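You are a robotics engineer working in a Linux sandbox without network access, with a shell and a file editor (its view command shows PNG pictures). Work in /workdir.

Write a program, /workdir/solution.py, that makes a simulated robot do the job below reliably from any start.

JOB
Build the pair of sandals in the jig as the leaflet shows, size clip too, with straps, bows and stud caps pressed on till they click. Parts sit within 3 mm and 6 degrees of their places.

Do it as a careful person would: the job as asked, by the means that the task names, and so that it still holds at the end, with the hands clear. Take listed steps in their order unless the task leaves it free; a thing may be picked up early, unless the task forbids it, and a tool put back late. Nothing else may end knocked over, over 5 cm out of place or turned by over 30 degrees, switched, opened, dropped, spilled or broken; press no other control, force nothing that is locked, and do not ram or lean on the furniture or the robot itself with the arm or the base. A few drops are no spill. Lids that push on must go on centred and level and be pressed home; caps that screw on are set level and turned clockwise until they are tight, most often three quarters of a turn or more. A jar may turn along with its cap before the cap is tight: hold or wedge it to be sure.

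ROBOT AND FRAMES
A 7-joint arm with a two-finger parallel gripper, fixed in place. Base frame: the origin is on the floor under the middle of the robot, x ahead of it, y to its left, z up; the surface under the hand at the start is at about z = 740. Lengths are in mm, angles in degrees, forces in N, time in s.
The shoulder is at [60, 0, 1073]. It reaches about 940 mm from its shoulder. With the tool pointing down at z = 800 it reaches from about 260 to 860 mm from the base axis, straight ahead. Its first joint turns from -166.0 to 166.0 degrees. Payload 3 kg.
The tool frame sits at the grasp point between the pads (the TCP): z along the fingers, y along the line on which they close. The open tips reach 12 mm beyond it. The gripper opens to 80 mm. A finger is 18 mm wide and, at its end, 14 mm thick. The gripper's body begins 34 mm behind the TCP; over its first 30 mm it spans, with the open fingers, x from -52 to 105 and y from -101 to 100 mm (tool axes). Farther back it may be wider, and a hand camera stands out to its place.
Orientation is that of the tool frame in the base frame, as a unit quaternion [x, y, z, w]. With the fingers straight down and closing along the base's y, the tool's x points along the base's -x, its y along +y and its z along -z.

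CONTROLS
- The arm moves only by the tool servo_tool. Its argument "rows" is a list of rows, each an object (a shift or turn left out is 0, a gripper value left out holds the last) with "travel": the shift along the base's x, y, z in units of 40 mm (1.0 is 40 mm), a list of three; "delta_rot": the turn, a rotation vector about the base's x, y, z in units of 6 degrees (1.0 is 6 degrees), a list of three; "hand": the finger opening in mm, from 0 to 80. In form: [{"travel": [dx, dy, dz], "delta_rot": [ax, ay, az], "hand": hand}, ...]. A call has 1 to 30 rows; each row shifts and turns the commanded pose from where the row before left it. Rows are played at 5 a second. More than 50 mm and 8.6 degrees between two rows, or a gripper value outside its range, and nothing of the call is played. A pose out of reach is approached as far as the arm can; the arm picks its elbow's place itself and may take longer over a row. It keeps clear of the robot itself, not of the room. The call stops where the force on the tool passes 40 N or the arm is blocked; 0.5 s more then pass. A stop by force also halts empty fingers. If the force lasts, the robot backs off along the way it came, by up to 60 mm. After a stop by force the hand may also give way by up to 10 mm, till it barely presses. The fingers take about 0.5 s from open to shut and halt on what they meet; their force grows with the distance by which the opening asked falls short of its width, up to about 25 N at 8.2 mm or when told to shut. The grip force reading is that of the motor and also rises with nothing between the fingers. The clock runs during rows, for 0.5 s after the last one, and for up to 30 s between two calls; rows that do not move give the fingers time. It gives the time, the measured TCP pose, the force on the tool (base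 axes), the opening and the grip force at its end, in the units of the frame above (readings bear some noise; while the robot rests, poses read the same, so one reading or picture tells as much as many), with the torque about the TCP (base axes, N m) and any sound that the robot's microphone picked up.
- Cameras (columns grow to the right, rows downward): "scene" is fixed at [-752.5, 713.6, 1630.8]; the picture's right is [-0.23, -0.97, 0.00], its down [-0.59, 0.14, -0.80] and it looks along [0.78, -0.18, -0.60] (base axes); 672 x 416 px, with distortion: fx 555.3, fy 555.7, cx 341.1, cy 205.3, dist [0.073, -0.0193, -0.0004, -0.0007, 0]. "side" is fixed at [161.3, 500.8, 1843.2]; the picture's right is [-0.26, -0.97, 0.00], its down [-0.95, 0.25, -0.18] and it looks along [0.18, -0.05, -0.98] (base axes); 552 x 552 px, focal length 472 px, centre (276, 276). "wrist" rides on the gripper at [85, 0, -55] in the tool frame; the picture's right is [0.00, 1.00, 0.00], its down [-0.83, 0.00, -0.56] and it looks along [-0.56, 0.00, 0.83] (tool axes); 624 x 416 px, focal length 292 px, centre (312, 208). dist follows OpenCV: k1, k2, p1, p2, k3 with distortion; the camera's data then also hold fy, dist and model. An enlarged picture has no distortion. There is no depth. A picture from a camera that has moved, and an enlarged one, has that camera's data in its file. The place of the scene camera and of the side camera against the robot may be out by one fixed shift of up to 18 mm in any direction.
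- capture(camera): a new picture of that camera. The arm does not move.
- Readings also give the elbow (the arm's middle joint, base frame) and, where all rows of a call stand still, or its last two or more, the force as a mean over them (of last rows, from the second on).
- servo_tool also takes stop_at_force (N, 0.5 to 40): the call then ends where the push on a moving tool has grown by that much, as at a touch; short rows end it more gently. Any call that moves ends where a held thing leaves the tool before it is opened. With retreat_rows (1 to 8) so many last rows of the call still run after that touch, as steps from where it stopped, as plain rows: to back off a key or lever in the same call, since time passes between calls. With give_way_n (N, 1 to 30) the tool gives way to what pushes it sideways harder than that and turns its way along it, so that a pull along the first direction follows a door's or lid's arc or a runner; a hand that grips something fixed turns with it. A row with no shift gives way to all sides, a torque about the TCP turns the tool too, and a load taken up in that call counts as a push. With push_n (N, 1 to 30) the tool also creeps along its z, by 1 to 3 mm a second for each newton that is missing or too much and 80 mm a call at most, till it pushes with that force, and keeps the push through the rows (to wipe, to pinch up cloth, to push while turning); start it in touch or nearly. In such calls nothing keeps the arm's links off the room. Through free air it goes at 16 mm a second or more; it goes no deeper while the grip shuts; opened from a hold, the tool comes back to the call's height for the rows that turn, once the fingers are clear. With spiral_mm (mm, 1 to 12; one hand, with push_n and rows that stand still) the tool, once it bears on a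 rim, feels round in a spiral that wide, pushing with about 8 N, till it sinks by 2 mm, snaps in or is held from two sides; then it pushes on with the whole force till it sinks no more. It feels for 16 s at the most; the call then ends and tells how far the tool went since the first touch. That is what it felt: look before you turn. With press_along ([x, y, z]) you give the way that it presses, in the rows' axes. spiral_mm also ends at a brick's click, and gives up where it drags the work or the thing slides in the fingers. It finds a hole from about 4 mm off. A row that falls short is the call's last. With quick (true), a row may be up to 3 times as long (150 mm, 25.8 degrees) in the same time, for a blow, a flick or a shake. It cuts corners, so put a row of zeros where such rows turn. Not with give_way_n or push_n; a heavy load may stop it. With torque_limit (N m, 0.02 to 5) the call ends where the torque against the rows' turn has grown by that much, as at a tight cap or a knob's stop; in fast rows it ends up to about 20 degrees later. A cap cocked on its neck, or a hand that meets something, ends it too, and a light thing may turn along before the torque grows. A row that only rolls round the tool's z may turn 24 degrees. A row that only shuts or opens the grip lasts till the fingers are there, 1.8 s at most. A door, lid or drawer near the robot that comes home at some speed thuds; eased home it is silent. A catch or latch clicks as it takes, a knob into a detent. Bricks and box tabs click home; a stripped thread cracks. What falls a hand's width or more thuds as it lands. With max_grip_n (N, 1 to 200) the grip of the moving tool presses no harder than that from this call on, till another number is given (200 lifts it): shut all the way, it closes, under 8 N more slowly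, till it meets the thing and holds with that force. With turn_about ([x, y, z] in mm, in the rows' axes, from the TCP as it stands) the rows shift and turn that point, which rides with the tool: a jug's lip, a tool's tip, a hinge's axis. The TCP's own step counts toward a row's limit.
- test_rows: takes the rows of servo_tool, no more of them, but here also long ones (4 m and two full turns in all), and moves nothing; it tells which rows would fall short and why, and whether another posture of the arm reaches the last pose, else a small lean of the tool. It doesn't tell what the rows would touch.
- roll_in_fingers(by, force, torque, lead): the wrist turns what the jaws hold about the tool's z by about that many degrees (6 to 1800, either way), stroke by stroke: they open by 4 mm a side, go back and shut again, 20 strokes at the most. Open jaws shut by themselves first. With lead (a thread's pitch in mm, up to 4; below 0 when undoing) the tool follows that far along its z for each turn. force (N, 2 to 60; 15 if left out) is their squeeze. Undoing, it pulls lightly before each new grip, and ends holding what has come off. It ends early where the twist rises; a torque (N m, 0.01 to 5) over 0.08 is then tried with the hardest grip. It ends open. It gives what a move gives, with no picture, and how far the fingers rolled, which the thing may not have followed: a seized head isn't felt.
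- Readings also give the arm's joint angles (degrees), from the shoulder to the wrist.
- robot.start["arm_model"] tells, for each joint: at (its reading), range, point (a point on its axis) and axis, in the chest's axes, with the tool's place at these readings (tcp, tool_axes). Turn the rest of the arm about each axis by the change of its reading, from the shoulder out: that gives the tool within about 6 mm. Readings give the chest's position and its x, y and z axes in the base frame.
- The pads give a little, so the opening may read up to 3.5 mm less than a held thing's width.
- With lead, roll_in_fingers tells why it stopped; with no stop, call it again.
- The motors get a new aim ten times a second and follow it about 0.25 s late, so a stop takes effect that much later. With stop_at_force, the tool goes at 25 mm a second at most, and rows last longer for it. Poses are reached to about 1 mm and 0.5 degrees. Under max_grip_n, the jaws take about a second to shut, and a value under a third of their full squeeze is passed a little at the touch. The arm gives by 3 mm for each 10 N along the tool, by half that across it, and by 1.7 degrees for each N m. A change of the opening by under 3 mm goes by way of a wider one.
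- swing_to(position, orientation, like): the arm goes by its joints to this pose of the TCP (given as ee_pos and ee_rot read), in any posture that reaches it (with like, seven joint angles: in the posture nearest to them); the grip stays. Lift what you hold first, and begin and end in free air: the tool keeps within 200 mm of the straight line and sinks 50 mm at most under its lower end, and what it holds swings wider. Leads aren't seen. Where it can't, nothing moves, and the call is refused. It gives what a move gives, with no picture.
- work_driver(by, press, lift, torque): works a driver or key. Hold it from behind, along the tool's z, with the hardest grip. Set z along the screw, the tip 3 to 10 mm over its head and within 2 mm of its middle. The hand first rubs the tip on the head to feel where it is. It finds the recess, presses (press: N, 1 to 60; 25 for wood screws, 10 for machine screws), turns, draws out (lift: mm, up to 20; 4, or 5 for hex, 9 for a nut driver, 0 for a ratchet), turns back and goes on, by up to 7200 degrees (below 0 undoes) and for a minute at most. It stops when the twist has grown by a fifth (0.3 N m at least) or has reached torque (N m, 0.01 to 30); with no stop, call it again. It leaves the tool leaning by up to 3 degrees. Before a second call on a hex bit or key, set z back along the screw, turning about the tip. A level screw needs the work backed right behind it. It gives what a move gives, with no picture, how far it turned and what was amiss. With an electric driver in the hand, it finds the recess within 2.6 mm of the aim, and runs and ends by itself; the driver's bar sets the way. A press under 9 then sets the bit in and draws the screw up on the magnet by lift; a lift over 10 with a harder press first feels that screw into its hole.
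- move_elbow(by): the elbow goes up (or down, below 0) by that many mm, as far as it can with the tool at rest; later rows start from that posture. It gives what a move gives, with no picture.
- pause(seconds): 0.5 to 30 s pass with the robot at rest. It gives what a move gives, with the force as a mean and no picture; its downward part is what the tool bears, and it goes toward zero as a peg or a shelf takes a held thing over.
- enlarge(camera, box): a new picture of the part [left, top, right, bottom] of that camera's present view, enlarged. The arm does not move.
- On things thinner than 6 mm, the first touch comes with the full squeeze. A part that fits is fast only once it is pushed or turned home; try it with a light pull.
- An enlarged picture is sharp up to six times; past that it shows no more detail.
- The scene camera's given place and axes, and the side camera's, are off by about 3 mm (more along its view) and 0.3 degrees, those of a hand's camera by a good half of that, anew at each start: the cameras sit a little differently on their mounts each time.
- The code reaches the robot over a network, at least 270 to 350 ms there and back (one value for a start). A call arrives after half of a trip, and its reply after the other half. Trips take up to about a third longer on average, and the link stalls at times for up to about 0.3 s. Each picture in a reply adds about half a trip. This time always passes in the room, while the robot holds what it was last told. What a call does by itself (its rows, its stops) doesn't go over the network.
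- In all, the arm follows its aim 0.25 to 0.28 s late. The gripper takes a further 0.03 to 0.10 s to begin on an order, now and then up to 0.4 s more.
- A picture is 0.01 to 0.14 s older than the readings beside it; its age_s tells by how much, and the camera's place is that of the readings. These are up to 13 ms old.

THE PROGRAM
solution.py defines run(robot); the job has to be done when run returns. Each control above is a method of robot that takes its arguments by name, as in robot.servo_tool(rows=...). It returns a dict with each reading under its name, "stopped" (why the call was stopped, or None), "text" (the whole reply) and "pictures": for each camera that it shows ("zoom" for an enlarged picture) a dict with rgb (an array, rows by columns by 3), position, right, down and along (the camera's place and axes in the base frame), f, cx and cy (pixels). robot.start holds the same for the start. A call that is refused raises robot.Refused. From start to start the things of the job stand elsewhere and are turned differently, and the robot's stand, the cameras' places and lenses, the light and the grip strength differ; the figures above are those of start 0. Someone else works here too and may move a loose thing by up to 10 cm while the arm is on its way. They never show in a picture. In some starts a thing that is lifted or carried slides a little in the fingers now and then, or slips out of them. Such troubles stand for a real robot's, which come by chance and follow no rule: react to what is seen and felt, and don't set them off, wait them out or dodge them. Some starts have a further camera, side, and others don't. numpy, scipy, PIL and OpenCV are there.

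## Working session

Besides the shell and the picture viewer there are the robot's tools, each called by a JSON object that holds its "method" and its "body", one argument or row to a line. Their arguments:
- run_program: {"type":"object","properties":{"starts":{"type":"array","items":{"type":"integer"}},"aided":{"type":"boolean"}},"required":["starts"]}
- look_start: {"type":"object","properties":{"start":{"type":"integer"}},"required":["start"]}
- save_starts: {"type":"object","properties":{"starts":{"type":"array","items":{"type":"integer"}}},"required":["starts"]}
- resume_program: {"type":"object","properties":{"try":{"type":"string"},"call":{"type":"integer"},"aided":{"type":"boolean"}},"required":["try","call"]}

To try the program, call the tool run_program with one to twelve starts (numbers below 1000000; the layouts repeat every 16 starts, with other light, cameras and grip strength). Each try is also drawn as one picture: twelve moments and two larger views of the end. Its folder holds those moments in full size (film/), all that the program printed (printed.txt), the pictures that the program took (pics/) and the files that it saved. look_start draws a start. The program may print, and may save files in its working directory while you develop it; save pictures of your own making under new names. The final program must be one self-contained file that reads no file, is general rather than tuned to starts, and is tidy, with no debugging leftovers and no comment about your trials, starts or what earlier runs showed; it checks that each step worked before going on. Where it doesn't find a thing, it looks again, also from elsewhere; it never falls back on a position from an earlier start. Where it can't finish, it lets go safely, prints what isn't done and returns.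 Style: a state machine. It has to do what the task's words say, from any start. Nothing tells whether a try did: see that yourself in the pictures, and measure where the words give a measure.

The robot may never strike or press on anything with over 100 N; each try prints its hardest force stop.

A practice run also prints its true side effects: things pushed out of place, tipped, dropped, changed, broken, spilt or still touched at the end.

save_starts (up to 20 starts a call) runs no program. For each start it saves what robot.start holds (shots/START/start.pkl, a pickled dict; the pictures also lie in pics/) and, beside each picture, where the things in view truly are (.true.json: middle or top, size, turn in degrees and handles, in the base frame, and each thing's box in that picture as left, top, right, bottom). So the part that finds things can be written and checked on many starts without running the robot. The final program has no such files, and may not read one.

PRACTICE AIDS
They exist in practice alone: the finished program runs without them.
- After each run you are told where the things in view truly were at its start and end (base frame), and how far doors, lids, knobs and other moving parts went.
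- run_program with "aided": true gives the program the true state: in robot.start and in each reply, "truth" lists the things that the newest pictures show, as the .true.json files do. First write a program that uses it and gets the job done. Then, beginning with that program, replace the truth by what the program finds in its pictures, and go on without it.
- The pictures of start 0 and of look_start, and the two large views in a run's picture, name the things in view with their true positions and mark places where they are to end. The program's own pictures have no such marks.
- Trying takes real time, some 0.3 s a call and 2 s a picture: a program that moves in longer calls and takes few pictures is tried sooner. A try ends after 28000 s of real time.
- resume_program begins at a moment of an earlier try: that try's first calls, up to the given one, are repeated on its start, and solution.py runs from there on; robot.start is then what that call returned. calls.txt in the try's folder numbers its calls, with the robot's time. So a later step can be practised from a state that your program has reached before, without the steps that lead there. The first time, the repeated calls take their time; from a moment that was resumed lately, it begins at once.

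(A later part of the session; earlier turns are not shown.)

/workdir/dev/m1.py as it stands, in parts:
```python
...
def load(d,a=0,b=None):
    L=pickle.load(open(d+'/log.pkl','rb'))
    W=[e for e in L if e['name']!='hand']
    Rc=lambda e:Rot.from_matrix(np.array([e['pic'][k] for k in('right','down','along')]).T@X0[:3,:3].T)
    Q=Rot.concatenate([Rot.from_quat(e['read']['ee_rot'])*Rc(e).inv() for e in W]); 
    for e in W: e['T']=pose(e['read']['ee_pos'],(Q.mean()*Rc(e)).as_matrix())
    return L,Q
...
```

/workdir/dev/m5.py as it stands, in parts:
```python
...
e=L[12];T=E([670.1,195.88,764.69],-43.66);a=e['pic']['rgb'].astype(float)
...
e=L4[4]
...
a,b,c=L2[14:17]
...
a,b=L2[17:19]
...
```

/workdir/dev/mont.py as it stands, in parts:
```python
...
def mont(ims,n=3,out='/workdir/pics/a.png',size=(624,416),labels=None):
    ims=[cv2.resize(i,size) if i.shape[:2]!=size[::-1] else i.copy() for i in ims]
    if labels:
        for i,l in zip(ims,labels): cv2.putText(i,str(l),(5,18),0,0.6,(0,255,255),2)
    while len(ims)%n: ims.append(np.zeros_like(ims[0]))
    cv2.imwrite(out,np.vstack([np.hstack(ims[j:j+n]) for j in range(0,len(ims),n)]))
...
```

```bash
cd /workdir && ls && ls dev runs && cat solution.py && cat dev/base0.py
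```

```text
dev
pics
runs
shots
solution.py
start0
t0.py
t1.py
t2.py
dev:
base0.py
c1.py
exp1.py
m1.py
m2.py
m3.py
m4.py
m5.py
mont.py
sole.npy

runs:
002_start3
003_start3
004_start3
005_start3
006_start3
007_start3
008_start3
009_start0
009_start1
009_start10
009_start13
009_start14
009_start15
009_start6
009_start9
import numpy as np, cv2, pickle, time, os
from scipy.spatial.transform import Rotation as Rot
CAM=np.array([85.,0,-55]); ALONG=np.array([-0.5623,0,0.8269])
def rz(a): return Rot.from_euler('z',a,degrees=True).as_matrix()
def ry(a): return Rot.from_euler('y',a,degrees=True).as_matrix()
def rx(a): return Rot.from_euler('x',a,degrees=True).as_matrix()
DOWN=np.diag([-1.,1,-1])
class B:
    def __init__(s,robot):
        s.r=robot; s.last=robot.start; s.sync(); s.log=[]
    def sync(s):
        s.p=np.array(s.last['ee_pos']); s.R=Rot.from_quat(s.last['ee_rot']).as_matrix()
    def go(s,p,R=None,hand=None,step=40,rstep=7,hold=0,**kw):
        p=np.array(p,float); R=s.R if R is None else R
        d=p-s.p; w=np.degrees(Rot.from_matrix(R@s.R.T).as_rotvec())
        n=int(max(1,np.ceil(np.linalg.norm(d)/step),np.ceil(np.linalg.norm(w)/rstep)))
        row=dict(travel=(d/n/40).tolist(),delta_rot=(w/n/6).tolist())
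        if hand is not None: row['hand']=hand
        rows=[row]*n+[dict(travel=[0,0,0])]*hold
        t=time.time()
        for i in range(0,len(rows),30):
            s.last=s.r.servo_tool(rows=rows[i:i+30],**kw)
        s.p=p;s.R=R
        e=np.array(s.last['ee_pos'])-p
        er=np.degrees(Rot.from_matrix(Rot.from_quat(s.last['ee_rot']).as_matrix()@R.T).as_rotvec())
        print('go',n,'err',e.round(2),er.round(2),s.last['stopped'],s.last['joint angles'],'F',s.last['wrist_force'],'w',s.last['grip_width'],'%.1fs'%(time.time()-t),s.last['clock'])
        if s.last['stopped']: s.sync()
        return s.last
    def zoom(s,X,rad,cam='wrist',name=''):
        if cam=='wrist':
            c=s.p+s.R@CAM; A=s.R@np.array([[0,1,0],[-0.8269,0,-0.5623],ALONG]).T; f,cx,cy,W,H=292,312,208,624,416
        else:
            P=s.r.start['pictures'][cam]; c=P['position'];A=np.array([P['right'],P['down'],P['along']]).T;f,cx,cy=P['f'],P['cx'],P['cy'];H,W=P['rgb'].shape[:2]
        q=(np.array(X)-c)@A; u=cx+f*q[0]/q[2]; v=cy+f*q[1]/q[2]
        h=min(max(f*rad/q[2],H/12),H/2); w=h*W/H
        u=np.clip(u,w,W-w);v=np.clip(v,h,H-h)
        t=time.time()
        r=s.r.enlarge(camera=cam,box=[int(round(x)) for x in (u-w,v-h,u+w,v+h)])
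        print('zoom',name,r['text'],'%.1fs'%(time.time()-t))
        s.log.append(dict(name=name,pic=r['pictures']['zoom'],read={k:v for k,v in s.last.items() if k!='pictures'},truth=r.get('truth')))
        return r
    def view(s,X,yaw,pitch,dist):
        R=rz(yaw)@DOWN@ry(pitch)
        p=np.array(X)-R@(CAM+ALONG*dist)
        s.go(p,R)
    def save(s): pickle.dump(s.log,open('log.pkl','wb'))
def run(robot):
    import contextlib
    with contextlib.redirect_stdout(open('out.txt','w')) as f:
        go(robot); f.flush()
def go(robot):
    b=B(robot); T=robot.start['truth']
    def cam(c,yaw,pitch,**kw):
        R=rz(yaw)@DOWN@ry(pitch); b.sync(); b.go(np.array(c)-R@CAM,R,hold=1,**kw); b.sync()
    def full(name):
        r=robot.capture(camera='wrist'); b.log.append(dict(name=name,pic=r['pictures']['wrist'],read={k:v for k,v in b.last.items() if k!='pictures'},truth=T))
    az=np.degrees(np.arctan2(b.p[1],b.p[0]-60))
    b.go([b.p[0],b.p[1],1120])
    cam([60,0,1250]+rz(az)@[470,0,0],az,24); full('scan')
    ins=np.array([t['centre'] for t in T if t['name']=='instep strap']); mid=np.array([t['centre'] for t in T if t['name']=='cork midsole'])
    J=(ins.mean(0)*.72+mid.mean(0)*.28); J[2]=740; Q=rz(-45)
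    for x,y in[(290,-190),(290,0),(0,0),(0,-190),(-290,-190),(-290,0)]:
        cam(J+Q@[x,y-30,330],45,24 if y<-100 else 10); full('survey')
    cam(J+Q@[40,0,260],45,-10); b.zoom(J+Q@[40,240,50],150,name='leaflet')
    for rows in ([dict(travel=[0,0,1])],[dict(travel=[10,10,0])],[dict(delta_rot=[0,0,-20]),dict(delta_rot=[0,0,-20])],[dict(delta_rot=[0,0,30])]):
        print(robot.test_rows(rows=rows)['text'])
    print({k:v for k,v in robot.test_rows(rows=[dict(delta_rot=[0,0,-20]),dict(delta_rot=[0,0,-20])]).items() if k not in('truth','text')})
    b.save()
import numpy as np, cv2, pickle, time, os
from scipy.spatial.transform import Rotation as Rot
CAM=np.array([85.,0,-55]); ALONG=np.array([-0.5623,0,0.8269])
def rz(a): return Rot.from_euler('z',a,degrees=True).as_matrix()
def ry(a): return Rot.from_euler('y',a,degrees=True).as_matrix()
def rx(a): return Rot.from_euler('x',a,degrees=True).as_matrix()
DOWN=np.diag([-1.,1,-1])
class B:
    def __init__(s,robot):
        s.r=robot; s.last=robot.start; s.sync(); s.log=[]
    def sync(s):
        s.p=np.array(s.last['ee_pos']); s.R=Rot.from_quat(s.last['ee_rot']).as_matrix()
    def go(s,p,R=None,hand=None,step=40,rstep=7,hold=0,**kw):
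        p=np.array(p,float); R=s.R if R is None else R
        d=p-s.p; w=np.degrees(Rot.from_matrix(R@s.R.T).as_rotvec())
        n=int(max(1,np.ceil(np.linalg.norm(d)/step),np.ceil(np.linalg.norm(w)/rstep)))
        row=dict(travel=(d/n/40).tolist(),delta_rot=(w/n/6).tolist())
        if hand is not None: row['hand']=hand
        rows=[row]*n+[dict(travel=[0,0,0])]*hold
        t=time.time()
        for i in range(0,len(rows),30):
            s.last=s.r.servo_tool(rows=rows[i:i+30],**kw)
        s.p=p;s.R=R
        e=np.array(s.last['ee_pos'])-p
        er=np.degrees(Rot.from_matrix(Rot.from_quat(s.last['ee_rot']).as_matrix()@R.T).as_rotvec())
        print('go',n,'err',e.round(2),er.round(2),s.last['stopped'],s.last['joint angles'],'F',s.last['wrist_force'],'w',s.last['grip_width'],'%.1fs'%(time.time()-t),s.last['clock'])
        if s.last['stopped']: s.sync()
        return s.last
    def zoom(s,X,rad,cam='wrist',name=''):
        if cam=='wrist':
            c=s.p+s.R@CAM; A=s.R@np.array([[0,1,0],[-0.8269,0,-0.5623],ALONG]).T; f,cx,cy,W,H=292,312,208,624,416
        else:
            P=s.r.start['pictures'][cam]; c=P['position'];A=np.array([P['right'],P['down'],P['along']]).T;f,cx,cy=P['f'],P['cx'],P['cy'];H,W=P['rgb'].shape[:2]
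        q=(np.array(X)-c)@A; u=cx+f*q[0]/q[2]; v=cy+f*q[1]/q[2]
        h=min(max(f*rad/q[2],H/12),H/2); w=h*W/H
        u=np.clip(u,w,W-w);v=np.clip(v,h,H-h)
        t=time.time()
        r=s.r.enlarge(camera=cam,box=[int(round(x)) for x in (u-w,v-h,u+w,v+h)])
        print('zoom',name,r['text'],'%.1fs'%(time.time()-t))
        s.log.append(dict(name=name,pic=r['pictures']['zoom'],read={k:v for k,v in s.last.items() if k!='pictures'},truth=r.get('truth')))
        return r
    def view(s,X,yaw,pitch,dist):
        R=rz(yaw)@DOWN@ry(pitch)
        p=np.array(X)-R@(CAM+ALONG*dist)
        s.go(p,R)
    def save(s): pickle.dump(s.log,open('log.pkl','wb'))
```

```bash
cd /workdir && cat runs/009_start0/out.txt | head -60; ls runs/009_start0 runs/009_start0/pics; cat dev/mont.py
```

```text
go 3 err [ 0.  -1.  -0.4] [0.11 0.   0.  ] None [65.4, -24.6, 2.1, 136.7, 1.0, 67.8, 66.9] F [-0.6, 0.4, -0.3] w 79.7 0.5s 1.4
go 11 err [-1.07  1.16 -0.38] [ 0.22  0.04 -0.15] None [68.3, 10.1, -0.5, 89.1, 0.2, 104.6, 0.1] F [-0.7, -0.8, 0.3] w 79.7 0.9s 4.7
go 10 err [ 0.43  0.27 -0.58] [-0.18  0.05  0.12] None [51.3, -8.7, -22.2, 138.8, -10.0, 73.0, -10.2] F [0.0, 0.4, -0.7] w 79.7 1.0s 8.3
go 6 err [ 1.83  0.68 -0.88] [-0.18 -0.01  0.22] None [50.2, 16.3, -18.7, 106.9, 2.8, 67.4, -14.7] F [0.5, 0.5, -0.5] w 79.7 0.7s 11.3
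go 8 err [-1.7  -0.58  2.22] [ 0.22  0.14 -0.18] None [68.7, 16.3, -9.2, 105.6, 5.7, 67.9, 12.4] F [-0.1, -0.4, 0.4] w 79.7 1.0s 15.3
go 6 err [-0.51  1.71 -1.78] [ 0.08 -0.35 -0.01] None [70.8, -6.2, -4.7, 137.2, 8.1, 71.5, 17.1] F [-0.6, -0.4, -0.3] w 79.7 0.8s 18.2
go 8 err [-0.85 -3.75 -0.68] [-0.05 -0.04 -0.04] None [86.2, 19.3, 5.8, 104.4, 16.0, 74.0, 40.1] F [-0.3, -0.2, 0.2] w 79.7 1.0s 22.3
go 6 err [ 2.26 -0.85  2.82] [-0.16  0.01  0.47] None [80.9, 43.1, 1.4, 62.9, 5.0, 82.2, 35.6] F [0.2, -0.2, -0.1] w 79.7 0.7s 25.2
go 9 err [-0.11  0.18 -2.  ] [ 0.27 -0.07 -0.36] None [65.4, 17.2, -9.1, 116.4, 1.2, 36.6, 11.3] F [-0.1, -0.4, 0.6] w 79.7 0.9s 28.7
zoom leaflet 1.50 times; it has an f, cx and cy of its own 0.6s
every row is in reach
would fall short: row 1 (row 1: the arm is stretched; short by 355.0 mm and 0.0 degrees; no clear posture reaches the last pose from here)
would fall short: row 2 (row 2: joint 2, 7 at its end (1 is at the shoulder); short by 1.0 mm and 95.0 degrees; another posture of the arm reaches the last pose)
every row is in reach
{'stopped': None, 'would fall short': 'row 2 (row 2: joint 2, 7 at its end (1 is at the shoulder); short by 1.0 mm and 95.0 degrees; another posture of the arm reaches the last pose)', 'pictures': {}}
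runs/009_start0:
calls.txt
film
film.png
log.pkl
out.txt
pics
printed.txt
solution.py

runs/009_start0/pics:
000_scene.json
000_scene.png
000_side.json
000_side.png
000_wrist.json
000_wrist.png
003_wrist.json
003_wrist.png
006_wrist.json
006_wrist.png
009_wrist.json
009_wrist.png
011_wrist.json
011_wrist.png
014_wrist.json
014_wrist.png
016_wrist.json
016_wrist.png
019_wrist.json
019_wrist.png
021_zoom.json
021_zoom.png
import cv2,numpy as np,pickle,sys
def mont(ims,n=3,out='/workdir/pics/a.png',size=(624,416),labels=None):
    ims=[cv2.resize(i,size) if i.shape[:2]!=size[::-1] else i.copy() for i in ims]
    if labels:
        for i,l in zip(ims,labels): cv2.putText(i,str(l),(5,18),0,0.6,(0,255,255),2)
    while len(ims)%n: ims.append(np.zeros_like(ims[0]))
    cv2.imwrite(out,np.vstack([np.hstack(ims[j:j+n]) for j in range(0,len(ims),n)]))
if __name__=='__main__':
    L=pickle.load(open(sys.argv[1]+'/log.pkl','rb')); a,b=int(sys.argv[2]),int(sys.argv[3])
    g=float(sys.argv[5]) if len(sys.argv)>5 else 1
    mont([(255*(e['pic']['rgb'][...,::-1]/255.)**g).astype(np.uint8) for e in L[a:b]],out='/workdir/pics/'+sys.argv[4],labels=[f"{i} {L[i]['name']}" for i in range(a,min(b,len(L)))])
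```

```bash
cd /workdir && python3 - <<'E'
import pickle,sys,numpy as np
sys.path.insert(0,'dev')
from mont import mont
S=[0,1,6,9,10,13,14,15]
Ls={s:pickle.load(open(f'runs/009_start{s}/log.pkl','rb')) for s in S}
mont([Ls[s][-1]['pic']['rgb'][...,::-1] for s in S],3,'pics/a.png',labels=S)
mont([e['pic']['rgb'][...,::-1] for e in Ls[6]],3,'pics/b.png',labels=range(8))
for t in Ls[6][0]['truth']: print(t)
E
cat dev/m5.py | head -120
```

```text
{'name': 'rubber outsole', 'centre': [603.0, 256.0, 772.0], 'size': [58.0, 155.0, 24.0], 'yaw': -44.0, 'tilt': 0, 'foot_top_z': [760.0, 784.0]}
{'name': 'cork midsole', 'centre': [312.0, 543.0, 766.0], 'size': [58.0, 155.0, 12.0], 'yaw': -46.0, 'tilt': 0, 'foot_top_z': [760.0, 772.0]}
{'name': 'pink footbed', 'centre': [732.0, 131.0, 762.0], 'size': [58.0, 155.0, 5.0], 'yaw': -44.0, 'tilt': 0, 'foot_top_z': [760.0, 765.0]}
{'name': 'rubber outsole', 'centre': [374.0, 478.0, 772.0], 'size': [58.0, 155.0, 24.0], 'yaw': -46.0, 'tilt': 0, 'foot_top_z': [760.0, 784.0]}
{'name': 'cork midsole', 'centre': [667.0, 194.0, 766.0], 'size': [58.0, 155.0, 12.0], 'yaw': -44.0, 'tilt': 0, 'foot_top_z': [760.0, 772.0]}
{'name': 'pink footbed', 'centre': [249.0, 608.0, 762.0], 'size': [58.0, 155.0, 5.0], 'yaw': -46.0, 'tilt': 0, 'foot_top_z': [760.0, 765.0]}
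{'name': 'size clip', 'centre': [592.0, 99.0, 747.0], 'size': [12.0, 11.0, 14.0], 'yaw': 107.0, 'tilt': 0, 'foot_top_z': [740.0, 754.0]}
{'name': 'heel strap', 'centre': [572.0, 608.0, 748.0], 'size': [48.0, 44.0, 51.0], 'yaw': 40.0, 'tilt': 49, 'foot_top_z': [714.0, 781.0]}
{'name': 'instep strap', 'centre': [419.0, 651.0, 774.0], 'size': [45.0, 14.0, 56.0], 'yaw': -41.0, 'tilt': 0, 'foot_top_z': [746.0, 802.0]}
{'name': 'toe strap', 'centre': [623.0, 560.0, 762.0], 'size': [53.0, 16.0, 44.0], 'yaw': 127.0, 'tilt': 0, 'foot_top_z': [740.0, 784.0]}
{'name': 'pink bow', 'centre': [482.0, 299.0, 745.0], 'size': [32.0, 15.0, 11.0], 'yaw': -56.0, 'tilt': 0, 'foot_top_z': [740.0, 751.0]}
{'name': 'gold stud cap', 'centre': [210.0, 498.0, 746.0], 'size': [14.0, 14.0, 12.0], 'yaw': 88.0, 'tilt': 0, 'foot_top_z': [740.0, 751.0]}
{'name': 'heel strap', 'centre': [648.0, 465.0, 755.0], 'size': [48.0, 44.0, 51.0], 'yaw': -65.0, 'tilt': 32, 'foot_top_z': [722.0, 789.0]}
{'name': 'instep strap', 'centre': [767.0, 314.0, 774.0], 'size': [45.0, 14.0, 56.0], 'yaw': -46.0, 'tilt': 0, 'foot_top_z': [746.0, 802.0]}
{'name': 'toe strap', 'centre': [897.0, 300.0, 762.0], 'size': [53.0, 16.0, 44.0], 'yaw': -10.0, 'tilt': 0, 'foot_top_z': [740.0, 784.0]}
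{'name': 'pink bow', 'centre': [845.0, 365.0, 745.0], 'size': [32.0, 15.0, 11.0], 'yaw': 94.0, 'tilt': 0, 'foot_top_z': [740.0, 751.0]}
from m3 import *
import copy
def chroma(e):
    e=dict(e);p=dict(e['pic']);a=p['rgb'].astype(float)+10;p['rgb']=255*(a/a.sum(2,keepdims=True)*1.5)**(1/2.2);e['pic']=p;return e
def bow(t):
    L_,W,w0,h,r,H,c,c2,z0=t
    o=[(4,w0),(L_-1.6,W),(L_-.5,W-.45),(L_,W-1.5)];i=[(4,w0-c),(L_-1.6,W-c),(L_-c,W-1.5)]
    s=np.array([[x,k*y,z] for k in(-1,1) for q,zs in((o,(z0+c,h-c)),(i,(z0,h))) for x,y in q for z in zs])
    return [s,s*[-1,1,1],lathe([(r,0),(r,H-c2),(r-.3*c2,H-.3*c2),(r-c2,H)])]
th,i4=fit(bow,[15.9,7.5,3.65,8,5.8,10.6,.5,1.4,0.5],[(E([411,321,739.8],-37.2),[chroma(e) for e in L[18:21]])],reaches=(14,10,8,5,4,4),tilt=30,wfun=(-1,1,0),sig=.7)
# sole outline (top face), in the frame of its two holes
ang=np.radians(np.arange(0,360,1.)+.5)
def trace(e,T,P0,wfun,reach=10):
    d=np.roll(P0,-1,0)-np.roll(P0,1,0);N=np.c_[d[:,1],-d[:,0]];N/=np.linalg.norm(N,axis=1)[:,None]
    f=lambda P:proj(e,X,ap(T,np.c_[P,P[:,0]*0]));uv=f(P0);d=np.roll(uv,-1,0)-np.roll(uv,1,0);n=np.c_[-d[:,1],d[:,0]];n/=np.linalg.norm(n,axis=1)[:,None]
    Ed,ok=edges(e,uv,n,reach,wfun);Q=ap(np.linalg.inv(T),back(e,X,Ed,T[2,3]))[:,:2];return Q,((Q-P0)*N).sum(1),ok,N
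e=L[12];T=E([670.1,195.88,764.69],-43.66);a=e['pic']['rgb'].astype(float)
m=((a[...,2]>a[...,1]*.9)&(a[...,0]>a[...,1]*1.2)).astype(np.uint8);c=max(cv2.findContours(m,0,1)[0],key=len)[::-1,0].astype(float)
P=ap(np.linalg.inv(T),back(e,X,c,T[2,3]))[:,:2];P=gaussian_filter1d(P,5,axis=0,mode='wrap')[::3]
if cv2.contourArea(P.astype(np.float32),True)<0:P=P[::-1]
P=gaussian_filter1d(trace(chroma(e),T,P,(-.5,1,-.5),4)[0],1.5,axis=0,mode='wrap')
def res(P,n):
    Q=np.r_[P,P[:1]];s=np.r_[0,np.cumsum(np.linalg.norm(np.diff(Q,axis=0),axis=1))];t=np.linspace(0,s[-1],n,endpoint=False);return np.c_[np.interp(t,s,Q[:,0]),np.interp(t,s,Q[:,1])]
A=cv2.approxPolyDP(P.astype(np.float32),.1,True)[:,0];print(len(A),P.min(0),P.max(0));print([(round(float(x),1),round(float(y),1)) for x,y in A]);np.save('dev/sole.npy',P)
Pm=(P*[-1,1])[::-1]
Q,o,ok,N=trace(L[10],E([604.79,258.26,771.64],-43.64),Pm,None,4);print('midsole off',np.percentile(o[ok],[10,50,90]))
J=E([474.01,500.97,754.76],-45.01)
for sgn,PP in((-1,P),(1,Pm)):
  for e in (L[7],L2[4],L2[8]):
    Q,o,ok,N=trace(chroma(e),J,PP+[48*sgn,0],(-1,.5,.5),14);s=least_squares(lambda s:(N@s[:2]+s[2]-o)[ok],[0,0,1],loss='cauchy',f_scale=.2);print('pocket',sgn,s.x,np.median(abs(s.fun)).round(2))
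def outs(t):
    S=[]
    ys=np.linspace(-40,32,13);ys=np.r_[-90,ys,90];Pd=res(P,900)
    for a,b in zip(ys,ys[1:]):
        q=Pd[(Pd[:,1]>=a-.3)&(Pd[:,1]<=b+.3)];q=cv2.approxPolyDP(cv2.convexHull(q.astype(np.float32)),.03,True)[:,0];S.append(np.r_[np.c_[q,q[:,0]*0],np.c_[q,q[:,0]*0+t[0]]])
    return S
th,i1=fit(outs,[8],[(E([540,321,759.8],-43.65),L[8:10]),(E([250,535,759.8],-42.6),L2[19:23])],reaches=(8,5,3,3),tilt=30)
# fingers: pad corners picked in the picture with the jaws shut
def ray(e,u,v):
    p=e['pic'];return X[:3,:3]@np.array([(u+.5-p['cx'])/p['f'],(v+.5-p['cy'])/p['f'],1])
e=L4[4]
for nm,u,v,x in(('pad tip L',259,122,8.8),('pad tip R',382,122,8.8),('tip L',222,122,8.8),('tip R',418,122,8.8),('pad top L',248,227,8.8),('pad top R',394,227,8.8),('back L',266,304,-8.8),('back R',375,304,-8.8),('mid',320.5,161,8.8),('sh',191,229,8.8),('knee',69,380,10.5)):
    d=ray(e,u,v);print(nm,X[:3,3]+d*(x-X[0,3])/d[0])
def tri(obs):
    A=np.zeros((3,3));b=np.zeros(3)
    for e,u,v in obs:
        d=e['T'][:3,:3]@ray(e,u,v);d/=np.linalg.norm(d);M=np.eye(3)-np.outer(d,d);A+=M;b+=M@(e['T']@X)[:3,3]
    return ap(np.linalg.inv(E([474.01,500.97,739.8],-45.01)),np.linalg.solve(A,b)[None])[0]
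a,b,c=L2[14:17]
print('leaflet corners',tri([(a,147,200),(b,187,245),(c,161,71)]),tri([(a,410,210),(b,404,146),(c,378,235)]))
print('above',tri([(a,194,228),(b,224,254),(c,203,144)]),'final',tri([(a,294,236),(b,300,225),(c,294,213)]),'one',tri([(a,384,363),(c,307,363)]),'top right',tri([(b,209,412),(c,-20,353)]))
a,b=L2[17:19]
print('rack',tri([(a,88,103),(b,166,318)]),tri([(a,457,334),(b,538,115)]),tri([(a,531,257),(b,483,0)]),'peg',tri([(a,491,262),(b,430,85)]))
a,b=L2[19],L2[22]
print('sole rack',tri([(a,77,107),(b,540,46),(L2[21],505,83)]),tri([(L2[21],115,102),(b,77,64)]),'pin',tri([(L2[21],83,217),(b,90,252)]),tri([(L2[21],530,196),(b,522,240)]))
print(ap(np.linalg.inv(E([474.01,500.97,739.8],-45.01)),np.r_[back(a,X,np.array([[538,85.]]),746),[[184.1,594.9,760],[298.5,724.7,746]]]))
mont([i4[0],i4[2],i1[-1]])
```

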